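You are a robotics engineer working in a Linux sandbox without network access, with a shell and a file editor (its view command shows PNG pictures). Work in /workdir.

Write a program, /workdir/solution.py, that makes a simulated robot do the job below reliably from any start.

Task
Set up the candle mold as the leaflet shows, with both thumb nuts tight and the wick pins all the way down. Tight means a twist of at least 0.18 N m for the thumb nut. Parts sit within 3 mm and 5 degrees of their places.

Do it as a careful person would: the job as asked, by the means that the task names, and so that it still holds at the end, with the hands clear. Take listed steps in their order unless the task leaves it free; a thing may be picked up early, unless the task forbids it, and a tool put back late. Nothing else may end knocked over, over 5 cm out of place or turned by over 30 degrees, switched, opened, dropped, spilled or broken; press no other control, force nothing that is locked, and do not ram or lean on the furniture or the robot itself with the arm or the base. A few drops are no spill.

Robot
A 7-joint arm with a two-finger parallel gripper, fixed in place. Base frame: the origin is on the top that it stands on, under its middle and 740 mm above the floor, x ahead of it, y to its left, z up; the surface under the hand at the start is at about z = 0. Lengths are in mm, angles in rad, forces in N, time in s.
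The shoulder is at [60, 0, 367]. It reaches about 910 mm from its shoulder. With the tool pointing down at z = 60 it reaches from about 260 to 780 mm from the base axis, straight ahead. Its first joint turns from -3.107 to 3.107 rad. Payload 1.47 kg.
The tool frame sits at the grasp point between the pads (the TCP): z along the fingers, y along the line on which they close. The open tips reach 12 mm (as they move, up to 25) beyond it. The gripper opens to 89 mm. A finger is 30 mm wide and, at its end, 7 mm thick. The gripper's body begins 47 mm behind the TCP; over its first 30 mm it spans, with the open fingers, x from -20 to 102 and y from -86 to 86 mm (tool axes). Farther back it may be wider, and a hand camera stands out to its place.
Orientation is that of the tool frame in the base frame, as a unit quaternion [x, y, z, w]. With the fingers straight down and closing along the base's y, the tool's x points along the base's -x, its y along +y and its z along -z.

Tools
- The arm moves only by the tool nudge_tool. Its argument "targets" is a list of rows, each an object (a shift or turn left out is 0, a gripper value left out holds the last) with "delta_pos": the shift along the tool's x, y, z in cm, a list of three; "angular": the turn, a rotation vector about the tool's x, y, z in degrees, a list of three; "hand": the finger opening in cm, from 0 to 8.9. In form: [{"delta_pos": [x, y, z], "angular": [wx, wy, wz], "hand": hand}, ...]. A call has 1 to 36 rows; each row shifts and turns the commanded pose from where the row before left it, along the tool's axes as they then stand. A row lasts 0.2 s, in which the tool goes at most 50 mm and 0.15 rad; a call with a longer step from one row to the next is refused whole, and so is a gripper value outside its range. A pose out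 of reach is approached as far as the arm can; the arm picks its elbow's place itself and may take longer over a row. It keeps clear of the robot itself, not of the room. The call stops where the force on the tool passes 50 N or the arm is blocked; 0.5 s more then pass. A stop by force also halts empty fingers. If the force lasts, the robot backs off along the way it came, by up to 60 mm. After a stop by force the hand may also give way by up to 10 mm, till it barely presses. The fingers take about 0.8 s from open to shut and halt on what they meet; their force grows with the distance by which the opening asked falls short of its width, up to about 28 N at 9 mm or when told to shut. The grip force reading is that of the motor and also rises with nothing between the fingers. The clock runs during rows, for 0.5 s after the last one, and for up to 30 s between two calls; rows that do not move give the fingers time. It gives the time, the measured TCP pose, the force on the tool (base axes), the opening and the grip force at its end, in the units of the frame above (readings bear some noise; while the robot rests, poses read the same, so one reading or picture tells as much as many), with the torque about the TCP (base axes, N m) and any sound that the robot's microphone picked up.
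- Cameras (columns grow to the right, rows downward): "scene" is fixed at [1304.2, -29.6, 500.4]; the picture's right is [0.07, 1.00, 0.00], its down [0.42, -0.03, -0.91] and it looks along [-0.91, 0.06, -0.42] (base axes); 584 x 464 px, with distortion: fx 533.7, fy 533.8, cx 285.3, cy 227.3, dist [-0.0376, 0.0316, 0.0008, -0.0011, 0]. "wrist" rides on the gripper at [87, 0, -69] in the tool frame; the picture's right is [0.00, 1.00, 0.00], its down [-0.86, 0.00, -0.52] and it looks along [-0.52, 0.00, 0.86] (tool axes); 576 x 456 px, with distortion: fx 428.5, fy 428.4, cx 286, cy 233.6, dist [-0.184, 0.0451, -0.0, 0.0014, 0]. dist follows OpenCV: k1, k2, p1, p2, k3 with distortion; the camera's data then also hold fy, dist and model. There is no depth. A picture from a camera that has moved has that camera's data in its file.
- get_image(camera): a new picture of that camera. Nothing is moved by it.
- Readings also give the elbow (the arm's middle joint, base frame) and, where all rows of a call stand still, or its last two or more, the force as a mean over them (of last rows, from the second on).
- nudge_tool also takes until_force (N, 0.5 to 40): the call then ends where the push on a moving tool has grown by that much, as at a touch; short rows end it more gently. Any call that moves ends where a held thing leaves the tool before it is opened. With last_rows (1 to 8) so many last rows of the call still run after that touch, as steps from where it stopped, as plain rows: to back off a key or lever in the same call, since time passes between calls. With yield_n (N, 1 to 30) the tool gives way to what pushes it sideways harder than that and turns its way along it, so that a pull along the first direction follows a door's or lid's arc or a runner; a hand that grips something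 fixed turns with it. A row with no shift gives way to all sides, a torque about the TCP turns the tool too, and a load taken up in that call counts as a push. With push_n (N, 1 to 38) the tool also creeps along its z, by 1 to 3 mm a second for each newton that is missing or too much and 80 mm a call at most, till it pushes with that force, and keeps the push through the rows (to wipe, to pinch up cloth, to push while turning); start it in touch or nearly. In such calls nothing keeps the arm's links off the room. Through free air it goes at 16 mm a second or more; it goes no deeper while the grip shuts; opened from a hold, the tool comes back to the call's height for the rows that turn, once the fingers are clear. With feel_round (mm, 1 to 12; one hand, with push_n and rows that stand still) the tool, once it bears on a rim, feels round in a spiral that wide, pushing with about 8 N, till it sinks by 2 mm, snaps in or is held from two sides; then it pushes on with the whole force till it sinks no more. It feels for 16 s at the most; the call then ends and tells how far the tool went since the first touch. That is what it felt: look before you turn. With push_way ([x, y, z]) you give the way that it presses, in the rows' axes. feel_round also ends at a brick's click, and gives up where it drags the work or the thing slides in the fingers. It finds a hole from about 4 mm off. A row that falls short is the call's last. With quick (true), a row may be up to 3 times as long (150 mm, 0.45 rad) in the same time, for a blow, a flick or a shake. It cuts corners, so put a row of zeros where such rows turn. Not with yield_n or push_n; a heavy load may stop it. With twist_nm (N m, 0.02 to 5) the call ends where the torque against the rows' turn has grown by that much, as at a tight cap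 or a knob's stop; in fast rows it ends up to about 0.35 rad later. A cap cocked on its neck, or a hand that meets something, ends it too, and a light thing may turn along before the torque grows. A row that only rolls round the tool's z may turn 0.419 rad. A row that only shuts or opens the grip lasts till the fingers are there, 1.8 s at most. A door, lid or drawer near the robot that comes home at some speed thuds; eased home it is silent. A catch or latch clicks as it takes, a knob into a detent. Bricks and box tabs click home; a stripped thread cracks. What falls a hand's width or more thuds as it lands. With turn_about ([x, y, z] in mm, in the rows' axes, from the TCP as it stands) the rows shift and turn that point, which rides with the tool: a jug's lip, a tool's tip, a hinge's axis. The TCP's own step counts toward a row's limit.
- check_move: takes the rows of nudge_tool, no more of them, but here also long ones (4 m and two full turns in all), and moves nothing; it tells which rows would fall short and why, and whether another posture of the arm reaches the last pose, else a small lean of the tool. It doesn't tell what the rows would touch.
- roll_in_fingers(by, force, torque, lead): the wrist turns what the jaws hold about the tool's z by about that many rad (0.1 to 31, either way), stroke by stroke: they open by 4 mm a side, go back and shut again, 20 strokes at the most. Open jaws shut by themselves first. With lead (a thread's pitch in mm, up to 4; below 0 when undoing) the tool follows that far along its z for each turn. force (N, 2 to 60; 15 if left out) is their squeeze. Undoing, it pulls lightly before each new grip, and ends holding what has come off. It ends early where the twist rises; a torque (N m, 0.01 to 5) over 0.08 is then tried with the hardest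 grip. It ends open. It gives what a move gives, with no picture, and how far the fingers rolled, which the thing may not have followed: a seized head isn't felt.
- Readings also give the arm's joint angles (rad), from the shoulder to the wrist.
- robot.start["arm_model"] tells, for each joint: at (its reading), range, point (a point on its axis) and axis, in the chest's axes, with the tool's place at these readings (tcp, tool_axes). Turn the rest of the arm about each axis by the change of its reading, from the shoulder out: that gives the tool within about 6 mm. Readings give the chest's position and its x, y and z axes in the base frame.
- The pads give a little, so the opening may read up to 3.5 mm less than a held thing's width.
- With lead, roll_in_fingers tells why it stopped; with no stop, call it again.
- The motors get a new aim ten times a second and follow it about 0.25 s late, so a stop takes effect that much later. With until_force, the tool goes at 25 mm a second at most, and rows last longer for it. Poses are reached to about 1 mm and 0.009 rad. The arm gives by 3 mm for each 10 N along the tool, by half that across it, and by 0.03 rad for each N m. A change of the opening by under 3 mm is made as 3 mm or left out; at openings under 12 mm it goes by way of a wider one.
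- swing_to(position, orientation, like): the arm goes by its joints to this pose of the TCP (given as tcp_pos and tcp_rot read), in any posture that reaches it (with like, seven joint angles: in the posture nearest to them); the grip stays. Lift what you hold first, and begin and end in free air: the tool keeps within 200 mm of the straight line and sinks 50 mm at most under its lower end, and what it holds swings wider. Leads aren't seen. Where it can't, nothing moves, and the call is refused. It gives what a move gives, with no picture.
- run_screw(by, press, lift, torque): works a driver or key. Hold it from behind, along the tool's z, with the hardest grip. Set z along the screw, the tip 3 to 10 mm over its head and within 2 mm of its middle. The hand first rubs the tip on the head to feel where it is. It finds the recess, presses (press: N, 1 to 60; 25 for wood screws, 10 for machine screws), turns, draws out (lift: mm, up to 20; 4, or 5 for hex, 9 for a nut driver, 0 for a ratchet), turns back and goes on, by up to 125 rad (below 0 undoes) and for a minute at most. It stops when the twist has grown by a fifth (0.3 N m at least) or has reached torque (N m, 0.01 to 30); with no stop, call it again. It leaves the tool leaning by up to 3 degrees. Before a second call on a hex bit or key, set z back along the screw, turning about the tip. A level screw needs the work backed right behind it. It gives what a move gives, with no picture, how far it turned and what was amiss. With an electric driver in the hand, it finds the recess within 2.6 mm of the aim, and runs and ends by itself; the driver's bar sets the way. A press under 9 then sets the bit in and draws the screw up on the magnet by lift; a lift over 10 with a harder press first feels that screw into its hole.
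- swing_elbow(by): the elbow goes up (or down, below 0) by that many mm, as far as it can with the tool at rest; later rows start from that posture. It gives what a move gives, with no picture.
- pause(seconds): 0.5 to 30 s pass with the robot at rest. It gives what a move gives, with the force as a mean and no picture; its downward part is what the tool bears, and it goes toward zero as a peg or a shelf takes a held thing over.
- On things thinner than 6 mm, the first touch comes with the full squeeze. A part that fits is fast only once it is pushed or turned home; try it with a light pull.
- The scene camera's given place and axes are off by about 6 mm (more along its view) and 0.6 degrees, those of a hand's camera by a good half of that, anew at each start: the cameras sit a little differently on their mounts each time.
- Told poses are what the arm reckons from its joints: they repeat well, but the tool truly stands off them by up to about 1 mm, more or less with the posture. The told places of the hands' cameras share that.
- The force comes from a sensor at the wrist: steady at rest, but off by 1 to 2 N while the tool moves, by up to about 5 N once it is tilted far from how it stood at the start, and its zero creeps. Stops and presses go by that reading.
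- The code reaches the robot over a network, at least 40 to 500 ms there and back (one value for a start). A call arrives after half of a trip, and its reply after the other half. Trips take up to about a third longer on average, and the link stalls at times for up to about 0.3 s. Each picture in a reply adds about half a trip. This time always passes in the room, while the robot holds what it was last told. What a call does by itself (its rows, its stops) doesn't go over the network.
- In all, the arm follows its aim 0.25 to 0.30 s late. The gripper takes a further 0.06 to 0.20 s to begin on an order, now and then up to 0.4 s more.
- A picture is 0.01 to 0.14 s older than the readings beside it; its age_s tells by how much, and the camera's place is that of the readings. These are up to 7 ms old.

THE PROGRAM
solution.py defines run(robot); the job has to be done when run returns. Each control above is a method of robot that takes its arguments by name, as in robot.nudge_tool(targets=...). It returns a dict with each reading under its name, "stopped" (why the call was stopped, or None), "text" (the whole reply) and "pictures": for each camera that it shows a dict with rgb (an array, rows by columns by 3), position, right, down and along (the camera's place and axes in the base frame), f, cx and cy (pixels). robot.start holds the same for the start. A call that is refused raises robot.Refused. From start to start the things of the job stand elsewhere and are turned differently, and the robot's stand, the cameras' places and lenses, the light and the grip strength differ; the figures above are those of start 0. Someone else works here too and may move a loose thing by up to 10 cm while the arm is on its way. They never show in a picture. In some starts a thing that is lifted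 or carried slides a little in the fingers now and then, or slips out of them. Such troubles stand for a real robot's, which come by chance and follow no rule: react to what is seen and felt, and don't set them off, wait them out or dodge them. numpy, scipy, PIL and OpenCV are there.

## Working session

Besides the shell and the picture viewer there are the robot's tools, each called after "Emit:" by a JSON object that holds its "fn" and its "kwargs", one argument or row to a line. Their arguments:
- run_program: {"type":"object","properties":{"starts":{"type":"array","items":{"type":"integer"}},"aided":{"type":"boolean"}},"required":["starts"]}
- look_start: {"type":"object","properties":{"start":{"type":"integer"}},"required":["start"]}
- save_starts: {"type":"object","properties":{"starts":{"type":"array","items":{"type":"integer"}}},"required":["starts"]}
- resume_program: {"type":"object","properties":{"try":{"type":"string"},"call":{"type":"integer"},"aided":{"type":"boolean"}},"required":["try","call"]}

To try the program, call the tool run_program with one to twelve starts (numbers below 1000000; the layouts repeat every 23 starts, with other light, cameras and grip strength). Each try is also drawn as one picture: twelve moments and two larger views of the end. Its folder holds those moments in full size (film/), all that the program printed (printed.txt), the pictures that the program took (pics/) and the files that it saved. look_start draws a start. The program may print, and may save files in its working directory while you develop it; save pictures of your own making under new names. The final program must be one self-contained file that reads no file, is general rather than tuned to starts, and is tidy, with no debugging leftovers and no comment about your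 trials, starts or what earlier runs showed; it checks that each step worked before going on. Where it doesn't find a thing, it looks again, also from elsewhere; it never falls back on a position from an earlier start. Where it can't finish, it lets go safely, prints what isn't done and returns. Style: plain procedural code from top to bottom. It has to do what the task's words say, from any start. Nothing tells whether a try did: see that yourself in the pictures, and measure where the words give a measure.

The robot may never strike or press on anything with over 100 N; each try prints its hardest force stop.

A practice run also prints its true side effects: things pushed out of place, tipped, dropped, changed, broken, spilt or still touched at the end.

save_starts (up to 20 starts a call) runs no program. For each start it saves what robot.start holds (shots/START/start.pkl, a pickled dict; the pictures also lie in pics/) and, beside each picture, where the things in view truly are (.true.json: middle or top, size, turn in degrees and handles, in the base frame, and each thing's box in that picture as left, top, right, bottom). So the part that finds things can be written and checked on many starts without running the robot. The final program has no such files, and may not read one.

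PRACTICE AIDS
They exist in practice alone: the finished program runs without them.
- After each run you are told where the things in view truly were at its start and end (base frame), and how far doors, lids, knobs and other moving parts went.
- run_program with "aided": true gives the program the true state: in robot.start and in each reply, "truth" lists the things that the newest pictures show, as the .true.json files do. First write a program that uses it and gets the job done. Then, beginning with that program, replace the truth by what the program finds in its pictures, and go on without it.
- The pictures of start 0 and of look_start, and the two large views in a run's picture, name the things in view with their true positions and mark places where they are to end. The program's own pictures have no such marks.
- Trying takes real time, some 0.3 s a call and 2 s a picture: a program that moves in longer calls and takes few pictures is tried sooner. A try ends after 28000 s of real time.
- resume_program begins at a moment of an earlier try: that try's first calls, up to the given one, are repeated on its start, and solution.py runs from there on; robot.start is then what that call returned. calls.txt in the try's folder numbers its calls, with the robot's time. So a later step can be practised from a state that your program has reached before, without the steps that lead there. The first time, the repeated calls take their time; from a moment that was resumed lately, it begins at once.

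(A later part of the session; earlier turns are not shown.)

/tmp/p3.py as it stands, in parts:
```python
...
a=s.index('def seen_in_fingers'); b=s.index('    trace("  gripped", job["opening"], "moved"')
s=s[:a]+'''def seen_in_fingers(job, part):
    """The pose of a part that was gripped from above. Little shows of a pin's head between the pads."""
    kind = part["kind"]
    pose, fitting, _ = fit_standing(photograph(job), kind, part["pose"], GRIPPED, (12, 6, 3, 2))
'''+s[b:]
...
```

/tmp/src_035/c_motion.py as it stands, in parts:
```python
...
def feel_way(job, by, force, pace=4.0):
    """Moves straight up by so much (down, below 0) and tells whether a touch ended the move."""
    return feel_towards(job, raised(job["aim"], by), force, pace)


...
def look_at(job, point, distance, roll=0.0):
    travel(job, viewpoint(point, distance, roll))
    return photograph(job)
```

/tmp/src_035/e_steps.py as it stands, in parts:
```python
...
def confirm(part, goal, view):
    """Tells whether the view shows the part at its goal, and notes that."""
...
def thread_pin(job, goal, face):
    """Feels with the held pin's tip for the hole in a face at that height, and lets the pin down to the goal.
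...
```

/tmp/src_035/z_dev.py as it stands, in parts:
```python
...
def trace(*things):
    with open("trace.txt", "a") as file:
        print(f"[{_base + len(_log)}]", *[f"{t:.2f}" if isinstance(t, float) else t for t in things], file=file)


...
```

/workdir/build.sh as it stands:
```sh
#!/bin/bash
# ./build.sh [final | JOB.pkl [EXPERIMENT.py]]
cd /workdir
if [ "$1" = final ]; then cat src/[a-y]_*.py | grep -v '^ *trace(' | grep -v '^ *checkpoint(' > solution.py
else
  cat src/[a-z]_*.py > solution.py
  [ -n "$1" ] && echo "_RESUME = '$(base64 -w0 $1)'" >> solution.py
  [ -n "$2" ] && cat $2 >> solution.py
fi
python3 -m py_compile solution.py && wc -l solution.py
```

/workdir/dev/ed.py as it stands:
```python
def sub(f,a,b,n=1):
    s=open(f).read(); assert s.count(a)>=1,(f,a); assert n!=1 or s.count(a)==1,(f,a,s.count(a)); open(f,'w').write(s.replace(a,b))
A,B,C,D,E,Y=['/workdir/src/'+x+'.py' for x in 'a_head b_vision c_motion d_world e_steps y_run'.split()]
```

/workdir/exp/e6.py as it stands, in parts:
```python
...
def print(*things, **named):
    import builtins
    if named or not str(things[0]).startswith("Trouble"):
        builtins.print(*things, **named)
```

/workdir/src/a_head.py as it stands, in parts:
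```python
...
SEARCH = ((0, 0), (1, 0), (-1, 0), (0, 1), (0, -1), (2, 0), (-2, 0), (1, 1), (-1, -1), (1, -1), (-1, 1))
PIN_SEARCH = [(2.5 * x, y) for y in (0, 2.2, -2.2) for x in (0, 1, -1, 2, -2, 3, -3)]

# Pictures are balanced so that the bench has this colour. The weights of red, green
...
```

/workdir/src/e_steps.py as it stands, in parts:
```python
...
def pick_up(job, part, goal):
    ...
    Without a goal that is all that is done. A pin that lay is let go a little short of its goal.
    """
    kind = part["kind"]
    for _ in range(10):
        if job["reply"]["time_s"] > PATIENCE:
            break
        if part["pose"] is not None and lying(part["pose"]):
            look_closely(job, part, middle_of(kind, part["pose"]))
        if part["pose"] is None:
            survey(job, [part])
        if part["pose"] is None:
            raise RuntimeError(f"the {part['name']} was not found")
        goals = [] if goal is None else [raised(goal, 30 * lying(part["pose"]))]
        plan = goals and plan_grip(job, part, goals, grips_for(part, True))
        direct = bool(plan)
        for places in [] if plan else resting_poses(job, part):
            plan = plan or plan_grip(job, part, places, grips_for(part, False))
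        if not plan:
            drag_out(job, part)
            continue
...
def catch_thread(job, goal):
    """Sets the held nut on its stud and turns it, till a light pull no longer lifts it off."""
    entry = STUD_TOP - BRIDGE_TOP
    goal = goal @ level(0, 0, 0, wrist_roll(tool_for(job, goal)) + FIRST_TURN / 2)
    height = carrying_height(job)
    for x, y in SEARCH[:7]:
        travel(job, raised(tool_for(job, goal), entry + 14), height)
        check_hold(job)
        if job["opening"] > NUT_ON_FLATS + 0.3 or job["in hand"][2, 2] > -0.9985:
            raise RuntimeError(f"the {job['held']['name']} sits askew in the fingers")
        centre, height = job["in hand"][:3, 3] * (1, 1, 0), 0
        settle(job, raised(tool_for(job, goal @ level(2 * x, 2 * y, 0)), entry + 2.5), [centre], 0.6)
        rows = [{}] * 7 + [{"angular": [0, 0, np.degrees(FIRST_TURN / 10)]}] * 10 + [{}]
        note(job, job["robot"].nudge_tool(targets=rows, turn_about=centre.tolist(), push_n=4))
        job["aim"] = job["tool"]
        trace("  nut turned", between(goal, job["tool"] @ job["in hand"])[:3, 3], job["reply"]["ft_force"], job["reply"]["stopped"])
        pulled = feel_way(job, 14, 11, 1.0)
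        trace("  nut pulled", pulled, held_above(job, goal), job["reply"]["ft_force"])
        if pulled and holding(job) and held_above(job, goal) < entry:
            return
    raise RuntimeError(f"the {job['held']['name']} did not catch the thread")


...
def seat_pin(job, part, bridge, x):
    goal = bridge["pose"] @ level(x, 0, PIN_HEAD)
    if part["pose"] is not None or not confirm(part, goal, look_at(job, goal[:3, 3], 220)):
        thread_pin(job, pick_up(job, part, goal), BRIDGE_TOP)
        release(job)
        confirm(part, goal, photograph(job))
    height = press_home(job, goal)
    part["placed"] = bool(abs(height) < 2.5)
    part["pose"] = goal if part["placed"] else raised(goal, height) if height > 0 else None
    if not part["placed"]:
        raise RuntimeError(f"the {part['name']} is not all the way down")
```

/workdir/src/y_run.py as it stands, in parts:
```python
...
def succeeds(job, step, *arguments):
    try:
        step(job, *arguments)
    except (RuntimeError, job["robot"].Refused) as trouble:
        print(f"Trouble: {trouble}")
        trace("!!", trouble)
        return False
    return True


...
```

```bash
cd /workdir && sed -n '163,172p' runs/035_start156/calls.txt | cut -c1-200; sed -n '137,143p' runs/035_start180/calls.txt | cut -c1-200; cat > solution.py <<'EOF'
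import numpy as np
def run(robot):
    s=robot.start; print(s['tcp_pos'])
    centre=[0.86,1.26,0] if s['tcp_pos'][0]>600 else [-1.02,-0.5,0]
    for k in range(5):
        r=robot.nudge_tool(targets=[{}]*7,turn_about=centre,push_n=4)
        print('creep',r['tcp_pos'],r['ft_force'],r['stopped'],round(r['time_s'],1))
        d=np.array(s['tcp_pos'])-np.array(r['tcp_pos'])
        r=robot.nudge_tool(targets=[{'delta_pos':[0,0,-d[2]/10/3]}]*3+[{}]*2)
        print('  back',r['tcp_pos'],r['ft_force'],r['stopped'])
EOF
```

```text
163 266.2 s nudge_tool
164 268.8 s swing_to
165 270.2 s nudge_tool
166 270.2 s get_image
167 271.9 s nudge_tool
168 273.0 s nudge_tool
169 276.6 s nudge_tool
170 277.4 s swing_to
171 278.6 s nudge_tool
172 278.6 s get_image
137 259.0 s swing_to
138 260.6 s nudge_tool
139 260.9 s get_image
140 263.0 s nudge_tool
141 264.7 s nudge_tool
142 268.4 s nudge_tool
143 269.5 s swing_to
```

Emit:
{"fn": "resume_program", "kwargs": {
  "try": "035_start156",
  "call": 167
}}

```text
start 156: the program ran to its end; ended at 289 s after 10 calls; force stops 1, the hardest at 50 N; side effects: cm nut is still touched; picture: runs/036_start156/film.png
truly, at the start (base frame, mm): round mold tube middle [666.0, 4.0, 33.0], turned 103.0 degrees; square mold tube middle [817.0, -272.0, 33.0], turned 88.0 degrees; hexagonal mold tube middle [542.0, -362.0, 33.0], turned 6.0 degrees; wick bridge middle [554.0, -157.0, 7.0], turned 177.0 degrees; wick pin middle [353.0, -284.0, 59.0], turned -180.0 degrees; wick pin middle [301.0, -283.0, 59.0], turned -180.0 degrees; wick pin middle [248.0, -284.0, 59.0], turned -180.0 degrees; thumb nut middle [246.0, -399.0, 8.0], turned 164.0 degrees; thumb nut middle [587.0, -45.0, 8.0], turned 137.0 degrees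; kitchen scale middle [80.0, -515.0, 9.0], turned 170.0 degrees
truly, at the end (base frame, mm): round mold tube middle [672.0, -243.0, 49.0], turned 88.0 degrees; square mold tube middle [600.0, -242.0, 49.0], turned 90.0 degrees; hexagonal mold tube middle [528.0, -243.0, 49.0], turned 60.0 degrees; wick bridge middle [600.0, -243.0, 89.0], turned 180.0 degrees; wick pin middle [353.0, -284.0, 59.0], turned -180.0 degrees; wick pin middle [301.0, -283.0, 59.0], turned -180.0 degrees; wick pin middle [248.0, -284.0, 59.0], turned -180.0 degrees; thumb nut middle [246.0, -399.0, 8.0], turned 164.0 degrees; thumb nut middle [726.0, -244.0, 113.0], turned -143.0 degrees; leaflet middle [691.0, -536.0, 133.0], turned -172.0 degrees; milk pan middle [1100.0, -515.0, 49.0], turned -20.0 degrees
[722.9, -243.8, 133.8]
creep [724.4, -243.8, 128.8] [-2.0, 0.5, -3.3] stopped in row 3: the force on the tool passed its limit at 50 N (the readings are from after the stop); the commanded pose is now the measured one 273.0
  back [725.2, -244.2, 136.4] [-0.1, -0.3, -0.3] None
creep [724.4, -243.7, 128.8] [-5.5, 2.1, 4.2] None 276.6
  back [725.3, -244.7, 132.5] [0.0, -0.1, -0.2] None
creep [724.6, -243.8, 128.7] [-3.8, 1.7, 2.9] None 280.2
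  back [725.3, -244.5, 132.6] [-0.1, -0.4, 0.0] None
creep [724.4, -243.9, 128.6] [-4.5, 1.8, 3.6] None 283.8
  back [725.4, -244.6, 132.6] [-0.3, -0.1, -0.3] None
creep [724.5, -243.8, 128.7] [-3.8, 1.6, 2.8] None 287.4
  back [725.1, -244.6, 132.4] [-0.1, 0.1, -0.6] None
```

Emit:
{"fn": "resume_program", "kwargs": {
  "try": "035_start180",
  "call": 140
}}

```text
start 180: the program ran to its end; ended at 283 s after 10 calls; force stops 1, the hardest at 50 N; side effects: cm nut is still touched; picture: runs/037_start180/film.png
truly, at the start (base frame, mm): round mold tube middle [329.0, 388.0, 33.0], turned 59.0 degrees; square mold tube middle [210.0, 322.0, 33.0], turned 35.0 degrees; hexagonal mold tube middle [347.0, 149.0, 33.0], turned 40.0 degrees; wick bridge middle [508.0, 100.0, 7.0], turned -122.0 degrees; wick pin middle [697.0, 334.0, 59.0], turned 0.0 degrees; wick pin middle [749.0, 333.0, 59.0], turned 0.0 degrees; wick pin middle [802.0, 334.0, 59.0], turned 0.0 degrees; thumb nut middle [669.0, 229.0, 8.0], turned -137.0 degrees; thumb nut middle [709.0, 141.0, 8.0], turned 59.0 degrees; leaflet middle [354.0, 558.0, 133.0], turned 1.0 degrees; milk pan middle [-50.0, 565.0, 49.0], turned 160.0 degrees
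truly, at the end (base frame, mm): round mold tube middle [378.0, 293.0, 49.0], turned 44.0 degrees; square mold tube middle [450.0, 293.0, 49.0], turned 0.0 degrees; hexagonal mold tube middle [522.0, 293.0, 49.0], turned 0.0 degrees; wick bridge middle [449.0, 292.0, 89.0], turned 180.0 degrees; wick pin middle [697.0, 334.0, 59.0], turned 0.0 degrees; wick pin middle [749.0, 333.0, 59.0], turned 0.0 degrees; wick pin middle [802.0, 334.0, 59.0], turned 0.0 degrees; thumb nut middle [669.0, 229.0, 8.0], turned -137.0 degrees; thumb nut middle [325.0, 293.0, 114.0], turned 150.0 degrees; leaflet middle [354.0, 558.0, 133.0], turned 1.0 degrees; milk pan middle [-50.0, 565.0, 49.0], turned 160.0 degrees
[323.7, 293.6, 133.8]
creep [324.4, 293.4, 129.1] [0.0, -0.4, -0.9] stopped in row 5: the force on the tool passed its limit at 50 N (the readings are from after the stop); the commanded pose is now the measured one 264.7
  back [325.0, 293.2, 135.8] [0.4, -0.5, -0.3] None
creep [324.6, 293.0, 128.8] [-1.9, -0.9, 3.5] None 268.8
  back [325.4, 292.7, 132.8] [0.3, -0.4, -0.2] None
creep [325.0, 293.0, 128.7] [-0.9, -1.3, 3.2] None 272.9
  back [324.9, 292.8, 132.7] [0.5, -0.6, -0.4] None
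creep [325.1, 293.2, 128.6] [-0.8, -1.3, 3.0] None 277.0
  back [325.1, 293.1, 132.9] [0.3, -0.3, -0.4] None
creep [325.0, 293.2, 128.5] [-0.7, -1.4, 3.3] None 281.1
  back [325.1, 293.1, 132.6] [0.3, -0.5, -0.2] None
```

```bash
cd /workdir && cat > solution.py <<'EOF'
import numpy as np
def run(robot):
    s=robot.start; print(s['tcp_pos'])
    centre=[0.86,1.26,0] if s['tcp_pos'][0]>600 else [-1.02,-0.5,0]
    def show(n,r): print(n,r['tcp_pos'],r['ft_force'],r['ft_torque'],r['stopped'],round(r['time_s'],1))
    show('feel',robot.nudge_tool(targets=[{'delta_pos':[0,0,0.08]}]*10,until_force=3))
    show('turn',robot.nudge_tool(targets=[{}]*4+[{'angular':[0,0,np.degrees(.28)]}]*10+[{}],turn_about=centre,push_n=4))
    show('pull',robot.nudge_tool(targets=[{'delta_pos':[0,0,-0.1]}]*14,until_force=11))
EOF
```

```text
(no output)
```

Emit:
{"fn": "resume_program", "kwargs": {
  "try": "035_start156",
  "call": 167
}}

```text
start 156: the program ran to its end; ended at 280 s after 3 calls; force stops 1, the hardest at 50 N; side effects: cm nut is still touched; picture: runs/038_start156/film.png
truly, at the start (base frame, mm): round mold tube middle [666.0, 4.0, 33.0], turned 103.0 degrees; square mold tube middle [817.0, -272.0, 33.0], turned 88.0 degrees; hexagonal mold tube middle [542.0, -362.0, 33.0], turned 6.0 degrees; wick bridge middle [554.0, -157.0, 7.0], turned 177.0 degrees; wick pin middle [353.0, -284.0, 59.0], turned -180.0 degrees; wick pin middle [301.0, -283.0, 59.0], turned -180.0 degrees; wick pin middle [248.0, -284.0, 59.0], turned -180.0 degrees; thumb nut middle [246.0, -399.0, 8.0], turned 164.0 degrees; thumb nut middle [587.0, -45.0, 8.0], turned 137.0 degrees; kitchen scale middle [80.0, -515.0, 9.0], turned 170.0 degrees
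truly, at the end (base frame, mm): round mold tube middle [672.0, -243.0, 49.0], turned 88.0 degrees; square mold tube middle [600.0, -242.0, 49.0], turned 90.0 degrees; hexagonal mold tube middle [528.0, -243.0, 49.0], turned 60.0 degrees; wick bridge middle [600.0, -243.0, 89.0], turned 180.0 degrees; wick pin middle [353.0, -284.0, 59.0], turned -180.0 degrees; wick pin middle [301.0, -283.0, 59.0], turned -180.0 degrees; wick pin middle [248.0, -284.0, 59.0], turned -180.0 degrees; thumb nut middle [246.0, -399.0, 8.0], turned 164.0 degrees; thumb nut middle [725.0, -243.0, 109.0], turned 57.0 degrees; leaflet middle [691.0, -536.0, 133.0], turned -172.0 degrees; milk pan middle [1100.0, -515.0, 49.0], turned -20.0 degrees
[722.9, -243.8, 133.8]
feel [724.3, -244.2, 129.0] [2.2, -0.9, -2.6] [-0.01, -0.08, 0.0] stopped in row 6: the force on the tool passed its limit at 50 N (the readings are from after the stop); the commanded pose is now the measured one 273.5
turn [725.4, -241.6, 128.2] [-7.0, 3.0, 1.9] [0.17, 0.13, 0.02] None 277.3
pull [725.4, -241.6, 128.2] [-3.1, 1.4, -3.3] [0.1, 0.03, 0.01] stopped in row 10: the force on the tool changed by as much as was asked; the commanded pose now lies on the row's line, as far along as the tool got 279.9
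```

Emit:
{"fn": "resume_program", "kwargs": {
  "try": "035_start180",
  "call": 140
}}

```text
start 180: the program ran to its end; ended at 271 s after 3 calls; force stops 0; side effects: cm nut is still touched; picture: runs/039_start180/film.png
truly, at the start (base frame, mm): round mold tube middle [329.0, 388.0, 33.0], turned 59.0 degrees; square mold tube middle [210.0, 322.0, 33.0], turned 35.0 degrees; hexagonal mold tube middle [347.0, 149.0, 33.0], turned 40.0 degrees; wick bridge middle [508.0, 100.0, 7.0], turned -122.0 degrees; wick pin middle [697.0, 334.0, 59.0], turned 0.0 degrees; wick pin middle [749.0, 333.0, 59.0], turned 0.0 degrees; wick pin middle [802.0, 334.0, 59.0], turned 0.0 degrees; thumb nut middle [669.0, 229.0, 8.0], turned -137.0 degrees; thumb nut middle [709.0, 141.0, 8.0], turned 59.0 degrees; leaflet middle [354.0, 558.0, 133.0], turned 1.0 degrees; milk pan middle [-50.0, 565.0, 49.0], turned 160.0 degrees
truly, at the end (base frame, mm): round mold tube middle [378.0, 293.0, 49.0], turned 44.0 degrees; square mold tube middle [450.0, 293.0, 49.0], turned 0.0 degrees; hexagonal mold tube middle [522.0, 293.0, 49.0], turned 0.0 degrees; wick bridge middle [449.0, 292.0, 89.0], turned 180.0 degrees; wick pin middle [697.0, 334.0, 59.0], turned 0.0 degrees; wick pin middle [749.0, 333.0, 59.0], turned 0.0 degrees; wick pin middle [802.0, 334.0, 59.0], turned 0.0 degrees; thumb nut middle [669.0, 229.0, 8.0], turned -137.0 degrees; thumb nut middle [325.0, 293.0, 109.0], turned -10.0 degrees; leaflet middle [354.0, 558.0, 133.0], turned 1.0 degrees; milk pan middle [-50.0, 565.0, 49.0], turned 160.0 degrees
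[323.7, 293.6, 133.8]
feel [324.1, 293.8, 129.0] [0.6, -1.1, -0.2] [0.09, 0.05, -0.02] stopped in row 7: the force on the tool changed by as much as was asked; the commanded pose now lies on the row's line, as far along as the tool got 265.2
turn [326.4, 291.7, 128.4] [2.2, -2.1, 5.0] [0.13, -0.04, 0.03] None 269.1
pull [326.3, 291.7, 128.4] [4.4, 0.5, -0.4] [0.05, 0.0, 0.0] stopped in row 6: the force on the tool changed by as much as was asked; the commanded pose now lies on the row's line, as far along as the tool got 271.1
```

```bash
cd /workdir && cat > /tmp/p7.py <<'EOF'
exec(open('/workdir/dev/ed.py').read())
sub(E,'''        rows = [{}] * 7 + [{"angular"''','''        feel_way(job, -8, 3, 0.8)
        rows = [{}] * 4 + [{"angular"''')
EOF
python3 /tmp/p7.py; cat > /tmp/t44.py <<'EOF'
import glob,re,sys,collections
C=collections.Counter()
for f in sorted(sum((glob.glob(f'runs/{b}*/trace.txt') for b in sys.argv[1:]),[])):
    t=open(f).read()
    for m in re.finditer(r'peck (\S+) (\S+) False',t):
        C[m[1],m[2]]+=1
        if abs(float(m[1]))>4 or float(m[2]): print(f[5:17],m[1],m[2])
    if 'its hole' in t: print(f,'no hole')
print(C)
EOF
python3 /tmp/t44.py 026 029 031 034 035; sed -n '/== 9/,$p' runs/035_start180/trace.txt
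```

```text
026_start105 0.00 2.20
026_start105 0.00 2.20
026_start106 0.00 2.20
026_start106 0.00 2.20
026_start108 2.50 -2.20
026_start111 0.00 2.20
026_start111 0.00 2.20
026_start113 5.00 2.20
026_start114 0.00 2.20
026_start117 0.00 2.20
029_start119 2.50 -2.20
029_start121 0.00 2.20
029_start121 0.00 2.20
029_start125 0.00 2.20
031_start137 2.50 2.20
031_start138 2.50 2.20
031_start138 0.00 2.20
034_start146 0.00 -2.20
034_start149 0.00 2.20
034_start157 0.00 2.20
runs/035_start158/trace.txt no hole
035_start159 0.00 2.20
035_start159 0.00 2.20
035_start161 0.00 2.20
035_start163 -5.00 0
Counter({('0.00', '0'): 101, ('-2.50', '0'): 35, ('0.00', '2.20'): 17, ('2.50', '0'): 15, ('2.50', '-2.20'): 2, ('2.50', '2.20'): 2, ('5.00', '2.20'): 1, ('0.00', '-2.20'): 1, ('-5.00', '0'): 1})
[254] == 9 t 776.80
[254]   plan first pin 2.14 tilt 0.15 0.15 at [-2.09  0.    4.95] rolls 0.04 -0.04
[258]   check every row is in reach
[259]   seen [-0.55  0.37 -0.  ] [-0.  0.  0.]
[264]   gripped 16.10 moved [-0.23  0.76  0.  ] fit 0.85
[269]   in hand 0.83
[271]   peck 0.00 0 False -8.40
[272]   down -1.09 [-1.1, -0.5, 0.8]
[276]   confirm first pin [ 0.97 -0.46  0.44] 10.39 fit 0.86 1.00
[281]   pressed -0.86
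[281] == 10 t 833.70
[281]   plan second pin 2.61 tilt 0.30 0.30 at [-4.13  0.    6.31] rolls 0.06 0.12
[284]   check every row is in reach
[285]   seen [0.22 0.31 0.  ] [ 0.  0. -0.]
[290]   gripped 16.10 moved [-0.24  0.64 -0.08] fit 0.75
[295]   in hand 0.74
[297]   peck 0.00 0 True -0.10
[299]   in hand 0.77
[301]   peck 2.50 0 True -0.29
[303]   in hand 0.75
[305]   peck -2.50 0 False -8.80
[306]   down -1.10 [-1.1, -1.6, 4.6]
[310]   confirm second pin [-0.76  1.21  1.68] -2.52 fit 0.81 1.00
[315]   pressed -0.76
[315] == 11 t 900.10
[315]   plan third pin 2.68 tilt 0.54 0.54 at [-7.19  0.    7.15] rolls -0.13 -1.01
[318]   check every row is in reach
[319]   seen [-0.3   0.22 -0.  ] [ 0.  0. -0.]
[324]   gripped 16.10 moved [ 0.05  1.17 -0.04] fit 0.76
[329]   in hand 0.83
[331]   peck 0.00 0 True -0.03
[333]   in hand 0.88
[335]   peck 2.50 0 False -8.95
[336]   down -1.02 [-0.1, 0.0, 1.0]
[340]   confirm third pin [ 0.07  1.4  -0.6 ] -15.67 fit 0.89 1.00
[346]   pressed -0.56
[346] == 12 t 964.90
```

```bash
cd /workdir && cat src/b_vision.py
```

```text
# ---------------------------------------------------------------- pictures

def balanced(rgb):
    """The picture with its colour cast and brightness evened out against the bench."""
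    image = rgb.astype(np.float32)
    pixels = image[::4, ::4].reshape(-1, 3) + 1
    warmth = np.log(pixels[:, :2] / pixels[:, 1:])
    wooden = pixels[(warmth[:, 0] > 0.08) & (warmth[:, 0] < 0.48) & (warmth[:, 1] > 0.24)
                    & (warmth[:, 1] < 0.75) & (pixels[:, 0] > 70)]
    if len(wooden) < 300:
        return image
    lighter = wooden[wooden[:, 1] >= np.percentile(wooden[:, 1], 30)]
    return image * (BENCH_COLOUR / np.median(lighter, axis=0)).astype(np.float32)


def make_view(picture):
    pose = frame(picture["position"])
    axes = np.array([picture["right"], picture["down"], picture["along"]], float).T
    pose[:3, :3] = Rotation.from_matrix(axes).as_matrix()
    return {"image": balanced(picture["rgb"]), "told": pose, "pose": pose, "fingers": None,
            "focal": np.array([picture["f"], picture.get("fy", picture["f"])]),
            "middle": np.array([picture["cx"], picture["cy"]]),
            "lens": np.array(picture.get("dist", np.zeros(5)), float)}


def project(view, points):
    """Pixels of base-frame points; what lies far outside the view lands off the picture."""
    local = (points - view["pose"][:3, 3]) @ view["pose"][:3, :3]
    depth = np.maximum(local[..., 2], 1.0)
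    x, y = local[..., 0] / depth, local[..., 1] / depth
    k1, k2, p1, p2, k3 = view["lens"]
    square = np.minimum(x * x + y * y, 1.7)
    gain = 1 + square * (k1 + square * (k2 + square * k3))
    bent = np.stack([x * gain + 2 * p1 * x * y * (square < 1.7) + p2 * (square + 2 * np.minimum(x * x, 1.7)),
                     y * gain + 2 * p2 * x * y * (square < 1.7) + p1 * (square + 2 * np.minimum(y * y, 1.7))], -1)
    return bent * view["focal"] + view["middle"]


def sample(view, pixels, border=cv2.BORDER_REPLICATE):
    pixels = np.clip(pixels, -1000, 5000).astype(np.float32)
    return cv2.remap(view["image"], pixels[..., 0], pixels[..., 1], cv2.INTER_LINEAR,
                     borderMode=border, borderValue=tuple(BENCH_COLOUR))


def visible(view, points):
    """Which points are inside the picture and not behind a finger."""
    pixels = project(view, points)
    size = np.array(view["image"].shape[1::-1])
    seen = ((pixels > 4) & (pixels < size - 5)).all(axis=1)
    if view["fingers"] is not None:
        to_tool = np.linalg.inv(view["tool"])
        eye = carry(to_tool, view["pose"][:3, 3])
        rays = carry(to_tool, points) - eye + 1e-9
        cuts = (view["fingers"][:, :, None] - eye) / rays
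        enter, leave = cuts.min(axis=1).max(axis=2), cuts.max(axis=1).min(axis=2)
        seen &= ~((enter < leave) & (enter < 1)).any(axis=0)
    return seen


def plan_view(view, centre, reach, z, step):
    """The picture laid onto the level plane at z, and each cell's place on that plane."""
    ticks = np.arange(-reach, reach + step / 2, step)
    x, y = np.meshgrid(centre[0] + ticks, centre[1] + ticks)
    cells = np.stack([x, y, np.full_like(x, z)], -1)
    return sample(view, project(view, cells), cv2.BORDER_CONSTANT), cells


def log_ratio(image, first, second):
    return np.log((image[..., first] + 6) / (image[..., second] + 6))


def ramp(values, low, high):
    return np.clip((values - low) / (high - low), 0, 1).astype(np.float32)


def stencil(outlines, yaw, step, filled=True):
    """A kernel that takes the mean over these outlines, turned by yaw."""
    turned = [carry(level(0, 0, 0, yaw), outline)[:, :2] / step for outline in outlines]
    half = int(max(np.linalg.norm(outline, axis=1).max() for outline in turned)) + 2
    kernel = np.zeros((2 * half + 1, 2 * half + 1), np.uint8)
    corners = [np.round((outline + half) * 16).astype(np.int32) for outline in turned]
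    if filled:
        cv2.fillPoly(kernel, corners, 255, cv2.LINE_AA, 4)
    else:
        cv2.polylines(kernel, corners, True, 255, 1, cv2.LINE_AA, 4)
    return kernel.astype(np.float32) / kernel.sum()


def mean_over(feature, outlines, yaw, step, filled=True):
    return cv2.filter2D(feature, -1, stencil(outlines, yaw, step, filled))


def peaks(scores, yaws, cells, floor, count, spacing):
    """Level poses at the highest peaks of score maps, which are one for each yaw."""
    scores = np.array(scores)
    best = scores.max(axis=0)
    rows, columns = np.nonzero((best == maximum_filter(best, spacing)) & (best > floor))
    order = np.argsort(-best[rows, columns])[:count]
    return [level(*cells[row, column], yaws[scores[:, row, column].argmax()])
            for row, column in zip(rows[order], columns[order])]


# ---------------------------------------------------------------- fitting outlines

def silhouette(corners, eye):
    """The corners of a convex body that form its outline as seen from the eye."""
    ahead = corners.mean(axis=0) - eye
    axes = np.linalg.svd(ahead[None])[2]
    local = (corners - eye) @ axes.T
    flat = (1000 * local[:, 1:] / local[:, :1]).astype(np.float32)
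    return corners[cv2.convexHull(flat, returnPoints=False).ravel()]


def closed(corners, colour):
    """An outline: the starts and ends of its stretches, a point inside, its colour."""
    return corners, np.roll(corners, -1, axis=0), corners.mean(axis=0), colour


def plate_outline(eye):
    """The edges of the plate's top that face away from the eye."""
    starts, ends, inside, colour = closed(rectangle(*PLATE), BLUE)
    middles = (starts + ends) / 2
    far = ((middles - inside) * (eye - middles)).sum(axis=1) < 0
    return starts[far], ends[far], inside, colour


def prism_outline(sides, half, high, low, eye):
    """The edges of a prism or cylinder between two heights that show from its side."""
    top, bottom = ring(sides, half, high), ring(sides, half, low)
    middles = (top + np.roll(top, -1, axis=0)) / 2
    facing = ((eye - middles) * middles)[:, :2].sum(axis=1) > 0
    long = facing | np.roll(facing, 1) if sides else facing ^ np.roll(facing, 1)
    upper, lower = facing | (eye[2] > high), facing | (eye[2] < low)
    return (np.vstack([top[long], top[upper], bottom[lower]]),
            np.vstack([bottom[long], np.roll(top, -1, axis=0)[upper], np.roll(bottom, -1, axis=0)[lower]]),
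            np.array([0, 0, (high + low) / 2]), ANY_COLOUR)


def nut_outlines(eye, on_its_side):
    """A nut is a disc with a hub under it; the disc hides the hub from above."""
    below, low = eye[2] < -NUT_DISC, -HEIGHT["nut"]
    outlines = [closed(ring(0, 3.0, low if below else 0, 0, 20), HOLE)]
    for radius, top, bottom in [(HALF["nut"], 0, -NUT_DISC), (NUT_HUB_RADIUS, -NUT_DISC, low)][:1 + below]:
        outlines.append(prism_outline(0, radius, top, bottom, eye) if on_its_side
                        else closed(ring(0, radius, bottom if below else top), ANY_COLOUR))
    return outlines


def outlines_of(kind, eye, on_its_side):
    """What shows of a part, in its own frame."""
    if kind == "mold":
        outlines = [plate_outline(eye)]
        for tube, x in TUBES.items():
            half = HALF[tube] - 3.0
            corners = np.vstack([ring(SIDES[tube], half, PLATE[2], x),
                                 ring(SIDES[tube], half, PLUG_TOP - 3.6, x),
                                 ring(SIDES[tube], half - 1.9, PLUG_TOP, x)])
            outlines.append(closed(silhouette(corners, eye), RED))
        return outlines
    half = HALF[kind]
    if kind in TUBES and on_its_side:
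        return [prism_outline(SIDES[kind], half, 0, -HEIGHT[kind], eye)]
    if kind in TUBES:
        return [closed(ring(SIDES[kind], half - TUBE_WALL, 0), HOLLOW),
                closed(ring(SIDES[kind], half, 0), GREY)]
    if kind == "bridge":
        return [closed(rectangle(BRIDGE_HALF_LENGTH, half, 0), ANY_COLOUR)] + [
            closed(ring(0, radius, 0, x, 16), HOLE) for x, radius in BRIDGE_HOLES.items()]
    if kind == "nut":
        return nut_outlines(eye, on_its_side)
    rings = [ring(0, radius, z) for radius, z in PIN_PROFILE]
    head = silhouette(np.vstack(rings), eye)
    if np.linalg.norm(eye) < 150:
        return [closed(head, ANY_COLOUR), closed(rings[0], ANY_COLOUR)]
    if on_its_side:
        shaft = np.vstack([ring(0, PIN_SHAFT_GLINT, z, steps=6) for z in (-PIN_HEAD - 2, 4 - HEIGHT[kind])])
        return [closed(head, YELLOW), closed(silhouette(shaft, eye), GREY)]
    return [closed(head, YELLOW)]


def find_edges(view, kind, pose, reach):
    """Looks across the part's expected outline for the real one, up to reach pixels away.

    Returns the outline's visible points, their normals and found pixels in the picture,
    whether an edge was found at each, and the share of the outline that is visible.
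    """
    eye = carry(np.linalg.inv(pose), view["pose"][:3, 3])
    spacing = 3 * np.linalg.norm(eye) / view["focal"][0]
    offsets = np.arange(-reach - 1.5, reach + 1.6, 0.25)
    parts, total = [], 0
    for starts, ends, inside, colour in outlines_of(kind, eye, lying(pose)):
        counts = np.maximum(1, np.linalg.norm(ends - starts, axis=1) // spacing).astype(int)
        along = np.repeat(ends - starts, counts, axis=0)
        shares = np.concatenate([(np.arange(count) + 0.5) / count for count in counts] + [[]])
        points = np.repeat(starts, counts, axis=0) + along * shares[:, None]
        total += len(points)
        seen = visible(view, carry(pose, points))
        if not seen.any():
            continue
        points, along = points[seen], along[seen]
        pixels = project(view, carry(pose, points))
        tangents = project(view, carry(pose, points + 1e-3 * along)) - pixels
        tangents /= np.linalg.norm(tangents, axis=1, keepdims=True) + 1e-12
        outward = project(view, carry(pose, points + 1e-3 * (points - inside))) - pixels
        normals = tangents[:, ::-1] * [1, -1]
        normals *= np.sign((normals * outward).sum(axis=1, keepdims=True))
        lines = pixels[:, None] + offsets[:, None] * normals[:, None]
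        profiles = sum(sample(view, lines + side * tangents[:, None]) for side in (-0.8, 0, 0.8)) / 3
        slopes = -4 * gaussian_filter1d(profiles, 2.5, axis=1, order=1, mode="nearest")
        if colour is ANY_COLOUR or kind in TUBES and reach * spacing < 3:
            fall = np.linalg.norm(slopes, axis=2) / 1.5
        else:
            fall = slopes @ np.array(colour)
        crests = (fall[:, 1:-1] >= fall[:, :-2]) & (fall[:, 1:-1] > fall[:, 2:]) & (abs(offsets[1:-1]) <= reach)
        at = (fall[:, 1:-1] * crests).argmax(axis=1) + 1
        before, top, after = (fall[np.arange(len(at)), at + shift] for shift in (-1, 0, 1))
        shift = offsets[at] + 0.125 * np.clip((after - before) / (2 * top - before - after + 1e-6), -1, 1)
        found = (top > 3.5) & (abs(offsets[at]) <= reach)
        parts.append((points, normals, pixels + shift[:, None] * normals, found))
    if not parts:
        return np.zeros((0, 3)), np.zeros((0, 2)), np.zeros((0, 2)), np.zeros(0, bool), 0.0
    points, normals, pixels, found = (np.concatenate(column) for column in zip(*parts))
    return points, normals, pixels, found, len(points) / total


def misfit(view, pose, edges):
    points, normals, pixels = edges[:3]
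    return ((project(view, carry(pose, points)) - pixels) * normals).sum(axis=1)


def softened(residuals, scale):
    """Residuals whose squares grow only slowly beyond the scale, so that strays count little."""
    return np.sign(residuals) * np.sqrt(np.log1p((residuals / scale) ** 2))


def fit_part(views, kind, guess, slack, reaches):
    """The pose at which the part's outline lies on the edges in the views.

    Also returns the share of the visible outline that fits, and the share that is visible.
    """
    def posed(scaled):
        return guess @ frame(*np.split(scaled * slack, 2))

    scaled = np.zeros(6)
    for reach in reaches:
        edges = [find_edges(view, kind, posed(scaled), reach) for view in views]
        found, shown = np.concatenate([edge[3] for edge in edges]), np.mean([edge[4] for edge in edges])
        if found.sum() < 12:
            return guess, 0.0, shown

        def errors(scaled):
            return np.concatenate([misfit(view, posed(scaled), edge) for view, edge in zip(views, edges)])

        scaled = least_squares(lambda trial: np.r_[softened(errors(trial)[found], reach / 3), trial],
                               scaled, method="lm", xtol=1e-4, ftol=1e-4).x
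    return posed(scaled), np.mean(found & (abs(errors(scaled)) < 0.9)), shown


def fit_standing(view, kind, guess, slack, reaches):
    """Fits a part that stands; a nut may stand on its head."""
    guesses = [guess, turned_over(kind, guess)] if kind == "nut" else [guess]
    return max((fit_part([view], kind, guess, slack, reaches) for guess in guesses), key=lambda fit: fit[1])


# ---------------------------------------------------------------- finding things

def guess_mold(view, centre, reach):
    """Where three red plugs stand in a row on a blue plate."""
    step = 3.0
    plan, cells = plan_view(view, centre, reach, 23.0, step)
    red = ramp(log_ratio(plan, 0, 1), 0.5, 0.75)
    blue = ramp(log_ratio(plan, 2, 0), -0.25, 0.0)
    plugs = [ring(0, 19, 0, x) for x in TUBES.values()]
    plate = [rectangle(135, 33, 0)]
    yaws = np.radians(np.arange(0, 180, 4))
    scores = [(mean_over(red, plugs, yaw, step) - mean_over(red, plate, yaw, step, False))
              * mean_over(blue, plate, yaw, step, False) for yaw in yaws]
    return [raised(pose, -23.0) for pose in peaks(scores, yaws, cells, 0.15, 1, 25)]


def guess_tubes(view, kind, centre, reach, top):
    """Where a thin grey rim of this shape shows."""
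    step = 1.25
    plan, cells = plan_view(view, centre, reach, top, step)
    shape = cv2.getStructuringElement(cv2.MORPH_ELLIPSE, (7, 7))
    rims = ramp(cv2.morphologyEx(plan @ np.float32(GREY), cv2.MORPH_TOPHAT, shape), 4, 25)
    dark = ramp(plan[..., 2], 130, 70)
    sides, half = SIDES[kind], HALF[kind]
    yaws = np.radians(np.arange(0, 360 / sides, 5)) if sides else [0.0]
    inside = mean_over(dark, [ring(0, 15, 0)], 0, step)
    scores = [inside * mean_over(rims, [ring(sides, half - TUBE_WALL / 2, 0)], yaw, step, False)
              for yaw in yaws]
    return peaks(scores, yaws, cells, 0.25, 3, 25)


def guess_bridge(view, centre, reach, top):
    """Where dark dots on brown wood are spaced like the bridge's holes."""
    step = 1.0
    plan, cells = plan_view(view, centre, reach + BRIDGE_HALF_LENGTH, top, step)
    around = np.dstack([mean_over(plan[..., channel], [ring(0, 7, 0)], 0, step, False) for channel in range(3)])
    closing = cv2.morphologyEx(plan[..., 0], cv2.MORPH_CLOSE, np.ones((11, 11), np.uint8))
    darkness = 1 - cv2.GaussianBlur(plan[..., 0], (0, 0), 0.9) / (np.minimum(around[..., 0], closing) + 5)
    brown = (abs(log_ratio(around, 0, 1) - 0.34) < 0.18) & (abs(log_ratio(around, 1, 2) - 0.25) < 0.22)
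    dots = np.array([pose[:2, 3] for pose in peaks([darkness * brown], [0.0], cells, 0.33, 40, 11)])
    holes = np.array(list(BRIDGE_HOLES))
    guesses = []
    for first, second in itertools.combinations(dots, 2):
        length = np.linalg.norm(second - first)
        along = (second - first) / length
        for one, other in itertools.combinations(holes, 2):
            if abs(length - (other - one)) < 2 + 0.015 * length:
                middle = (first + second) / 2 - along * (one + other) / 2
                gaps = np.linalg.norm((middle + holes[:, None] * along)[:, None] - dots, axis=2).min(axis=1)
                if (gaps < 3).sum() >= 3:
                    guesses.append((np.minimum(gaps, 5).sum(), *middle, np.arctan2(along[1], along[0])))
    return [level(x, y, top, yaw) for _, x, y, yaw in sorted(guesses)[:1]]


def yellowness(image):
    return ramp(log_ratio(image, 1, 2), 0.62, 0.85) * ramp(log_ratio(image, 0, 1), 0.75, 0.6)


def guess_nuts(view, centre, reach, top):
    """Where a dark dot shows in a disc that is yellow or glares."""
    step = 1.0
    plan, cells = plan_view(view, centre, reach, top, step)
    face = [ring(0, 6.5, 0), ring(0, 9.5, 0)]
    brass = np.maximum(yellowness(plan), ramp(plan[..., 1], 170, 200))
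    middle = mean_over(plan[..., 1], [ring(0, 1.5, 0)], 0, step)
    darkness = 1 - middle / (mean_over(plan[..., 1], face, 0, step, False) + 1)
    return peaks([mean_over(brass, face, 0, step, False) ** 2 * darkness], [0.0], cells, 0.08, 10, 15)


def guess_pins(view, centre, reach, top):
    """Where a yellow spot as large as a pin's head shows."""
    step, depth = 1.25, PIN_HEAD / 2
    plan, cells = plan_view(view, centre, reach, top - depth, step)
    score = cv2.GaussianBlur(mean_over(yellowness(plan), [ring(0, HALF["pin"] + 2, 0)], 0, step), (0, 0), 2)
    return [raised(pose, depth) for pose in peaks([score], [0.0], cells, 0.3, 8, 11)]


def find_standing(view, kind, centre, reach, floor):
    """The parts of a kind that stand at the floor's height within reach of the centre, as (quality, kind, pose).

    All are told as upright; which end of a nut is up shows for certain only between the fingers.
    """
    top = PIN_TOP_IN_BLOCK if kind == "pin" else floor + HEIGHT[kind]
    if kind in TUBES:
        guesses = guess_tubes(view, kind, centre, reach, top)
    else:
        guesses = {"bridge": guess_bridge, "nut": guess_nuts, "pin": guess_pins}[kind](view, centre, reach, top)
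    found = []
    for guess in guesses:
        scale = view["focal"][0] / np.linalg.norm(guess[:3, 3] - view["pose"][:3, 3])
        widest = max(2.5, (2 if kind in TUBES else 4) * scale)
        pose, fitting, shown = fit_standing(view, kind, guess, STANDING, (widest, (widest + 2) / 2, 2))
        if fitting > MIN_FIT[kind] and shown > 0.5:
            found.append((fitting ** 3 * shown * min(scale, 2) ** 0.5, kind,
                          pose if upright(pose) else turned_over(kind, pose)))
    return found


def greyness(image):
    blue = log_ratio(image, 2, 0)
    return ramp(blue, -0.45, -0.25) * ramp(blue, 0.2, 0.1)


def along_shaft(views, head):
    """The pose of a lying pin with its head here and its shaft where a thin grey line leads away."""
    poses = [laid("pin", head, yaw, pitch) for yaw in np.radians(np.arange(0, 360, 2))
             for pitch in np.arange(-0.5, 0.8, 0.07)[::3 - len(views)] if 90 * np.sin(pitch) < head[2] + 3]
    lines = np.array([(0, y, z) for y in (0, -4, 4) for z in range(-30, -94, -4)], float)
    points = np.array([carry(pose, lines) for pose in poses])
    score = 0
    for view in views:
        middle, left, right = np.split(log_ratio(sample(view, project(view, points)), 2, 0), 3, axis=1)
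        score = score + np.clip(np.minimum(abs(middle - left), abs(middle - right)), 0, 0.2).mean(axis=1)
    return poses[np.argmax(score)]


def find_lying(views, kind, centre, reach, lifts, count):
    """The ways in which a part may lie near the centre, lifted off the bench by so much, as (quality, pose)."""
    length, width, above = PATCH[kind]
    step, yaws, found = width / 6, np.radians(np.arange(0, 180, 6)), []
    for lift in lifts:
        plans = [plan_view(view, centre, reach, HALF[kind] + lift + above, step) for view in views]
        patch = sum((greyness if kind in TUBES else yellowness)(plan) for plan, _ in plans) / len(plans)
        scores = [mean_over(patch, [rectangle(length - step, width - step, 0)], yaw, step)
                  - mean_over(patch, [rectangle(length + 2 * step, width + 2 * step, 0)], yaw, step, False)
                  for yaw in yaws]
        for peak in peaks(scores, yaws, plans[0][1], 0.25, count, 15):
            middle = peak[:3, 3] - (0, 0, above)
            guesses = [along_shaft(views, middle)] if kind == "pin" else [
                laid(kind, middle, heading(peak) + turn, pitch) for pitch in ((-0.25, 0, 0.25) if lift else (0,))
                for turn in (np.arange(0, 6, np.pi / 6) if kind == "nut" else (0,))]
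            for guess in guesses:
                pose, fitting, shown = fit_part(views, kind, guess, LYING, (7, 5, 3, 2))
                found.append((fitting * min(1, shown / 0.6), pose))
    return sorted(found, key=lambda way: -way[0])


def find_leaflet(views, mold):
    """The leaflet's pose, with x along its foot and z out of its face, and how far it may reach to either side.

    The foot is the edge of the largest white patch that faces the mold.
    """
    white = False
    for view in views:
        plan, cells = plan_view(view, mold[:2, 3], 600, 0.0, 4.0)
        white = white | (log_ratio(plan, 2, 0) > -0.25) & (plan[..., 1] > 110) & (plan[..., 1] < 245)
    white &= (abs(carry(np.linalg.inv(mold), cells)[..., :2]) > (180, 70)).any(axis=2)
    white = cv2.morphologyEx(white.astype(np.uint8), cv2.MORPH_OPEN, np.ones((5, 5), np.uint8))
    white = cv2.morphologyEx(white, cv2.MORPH_CLOSE, np.ones((7, 7), np.uint8))
    contours = cv2.findContours(white, cv2.RETR_EXTERNAL, cv2.CHAIN_APPROX_SIMPLE)[0]
    best, leaflet = 0.0, None
    for contour in contours:
        if cv2.contourArea(contour) < 1000:
            continue
        hull = cv2.approxPolyDP(cv2.convexHull(contour), 2.5, True)[:, 0]
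        corners = cells[hull[:, 1], hull[:, 0]]
        for first, second in zip(corners, np.roll(corners, -1, axis=0)):
            facing = np.cross(first - mold[:3, 3], first - second)[2]
            score = facing / np.linalg.norm((first + second) / 2 - mold[:3, 3]) ** 2
            if score > best:
                way, length = second - first, np.linalg.norm(second - first)
                pose = level(*(first + second) / 2, np.arctan2(way[1], way[0]))
                reach = length / 2 + max(0, LEAFLET_WIDTH - length) + 10
                best, leaflet = score, (pose @ frame(turn=(np.pi / 2 - LEAFLET_LEAN, 0, 0)), reach)
    return leaflet
```

```bash
cd /workdir && cat > /tmp/p8.py <<'EOF'
exec(open('/workdir/dev/ed.py').read())
sub(A,'''PIN_SEARCH = [(2.5 * x, y) for y in (0, 2.2, -2.2) for x in (0, 1, -1, 2, -2, 3, -3)]
''','''PIN_SEARCH = sorted(itertools.product(np.arange(-7.5, 8, 2.5), (0, 2.2, -2.2)),
                    key=lambda spot: np.hypot(spot[0] / 1.5, spot[1]))
''')
sub(E,'''    if part["pose"] is not None or not confirm(part, goal, look_at(job, goal[:3, 3], 220)):
        thread_pin(''','''    if part["pose"] is None:
        confirm(part, goal, look_at(job, goal[:3, 3], 220))
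    if not part["placed"]:
        thread_pin(''')
sub(Y,'''    except (RuntimeError, job["robot"].Refused) as trouble:
        print(f"Trouble: {trouble}")
        trace("!!", trouble)
''','''    except Exception as trouble:
        print(f"Trouble: {trouble}")
        trace("!!", repr(trouble))
''')
EOF
python3 /tmp/p8.py && ./build.sh final && awk 'length>120' solution.py; grep -n "trace\|checkpoint\|pickle\|open(" solution.py; python3 - <<'EOF'
import ast,re
src=open('/workdir/solution.py').read(); t=ast.parse(src)
names=[n.id for n in ast.walk(t) if isinstance(n,ast.Name) and isinstance(n.ctx,ast.Load)]
for n in t.body:
    if isinstance(n,ast.FunctionDef):
        if n.name not in names and n.name!='run': print('unused fn',n.name)
        loads={x.id for x in ast.walk(n) if isinstance(x,ast.Name) and isinstance(x.ctx,ast.Load)}
        stores={x.id for x in ast.walk(n) if isinstance(x,ast.Name) and isinstance(x.ctx,ast.Store)}|{a.arg for a in n.args.args}
        for s in stores-loads-{'_'}: print('unused var',n.name,s)
    if isinstance(n,ast.Assign):
        for x in ast.walk(n):
            if isinstance(x,ast.Name) and isinstance(x.ctx,ast.Store) and x.id not in names: print('unused const',x.id)
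ns={}; exec(src,ns); print([(float(a),b) for a,b in ns['PIN_SEARCH']])
EOF
grep -n "#" solution.py; rm -rf /tmp/src_040; cp -r src /tmp/src_040
```

```text
1716 solution.py
[(0.0, 0), (-2.5, 0), (2.5, 0), (0.0, 2.2), (0.0, -2.2), (-2.5, 2.2), (-2.5, -2.2), (2.5, 2.2), (2.5, -2.2), (-5.0, 0), (5.0, 0), (-5.0, 2.2), (-5.0, -2.2), (5.0, 2.2), (5.0, -2.2), (-7.5, 0), (7.5, 0), (-7.5, 2.2), (-7.5, -2.2), (7.5, 2.2), (7.5, -2.2)]
16:# The parts: number of sides (0 if round), half width between the fingers, height.
23:# What shows from above of a part that lies: half length and half width of a patch, and its height over the axis.
34:# The mold.
44:# Besides the bench, a dropped part may stand on the mold: the height and half width of each such floor.
46:# After so many seconds the search for a lost part is given up.
49:# The nuts: thread pitch, widest reading on two flats, first turn, and from there the way and angle to the bridge.
51:# The twist that a nut is given and the least that counts as tight, in N m.
54:# The robot.
57:# The arm meets the robot's own mast beyond this bearing.
64:# How deep the finger tips reach below a part's top, and how much wider than the part they open.
70:# For a part that has fallen over: the tilts, and how far behind the finger tips its middle is gripped.
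73:# For a part that is hemmed in: how far from the pads' middle it may be met, and how far it is drawn out.
79:# Pictures are balanced so that the bench has this colour. The weights of red, green
80:# and blue below make a feature that falls from the inside of an outline to its outside.
90:# How far a fit may take a part from its guessed pose: shifts, then turns, in its own axes.
101:# ---------------------------------------------------------------- geometry
223:# ---------------------------------------------------------------- pictures
325:# ---------------------------------------------------------------- fitting outlines
487:# ---------------------------------------------------------------- finding things
654:# ---------------------------------------------------------------- moving
832:# ---------------------------------------------------------------- what stands where
1011:# ---------------------------------------------------------------- planning a grip
1224:# ---------------------------------------------------------------- taking and putting down
1442:# ---------------------------------------------------------------- tubes and bridge
1514:# ---------------------------------------------------------------- thumb nuts
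1615:# ---------------------------------------------------------------- wick pins
1662:# ---------------------------------------------------------------- the job
```

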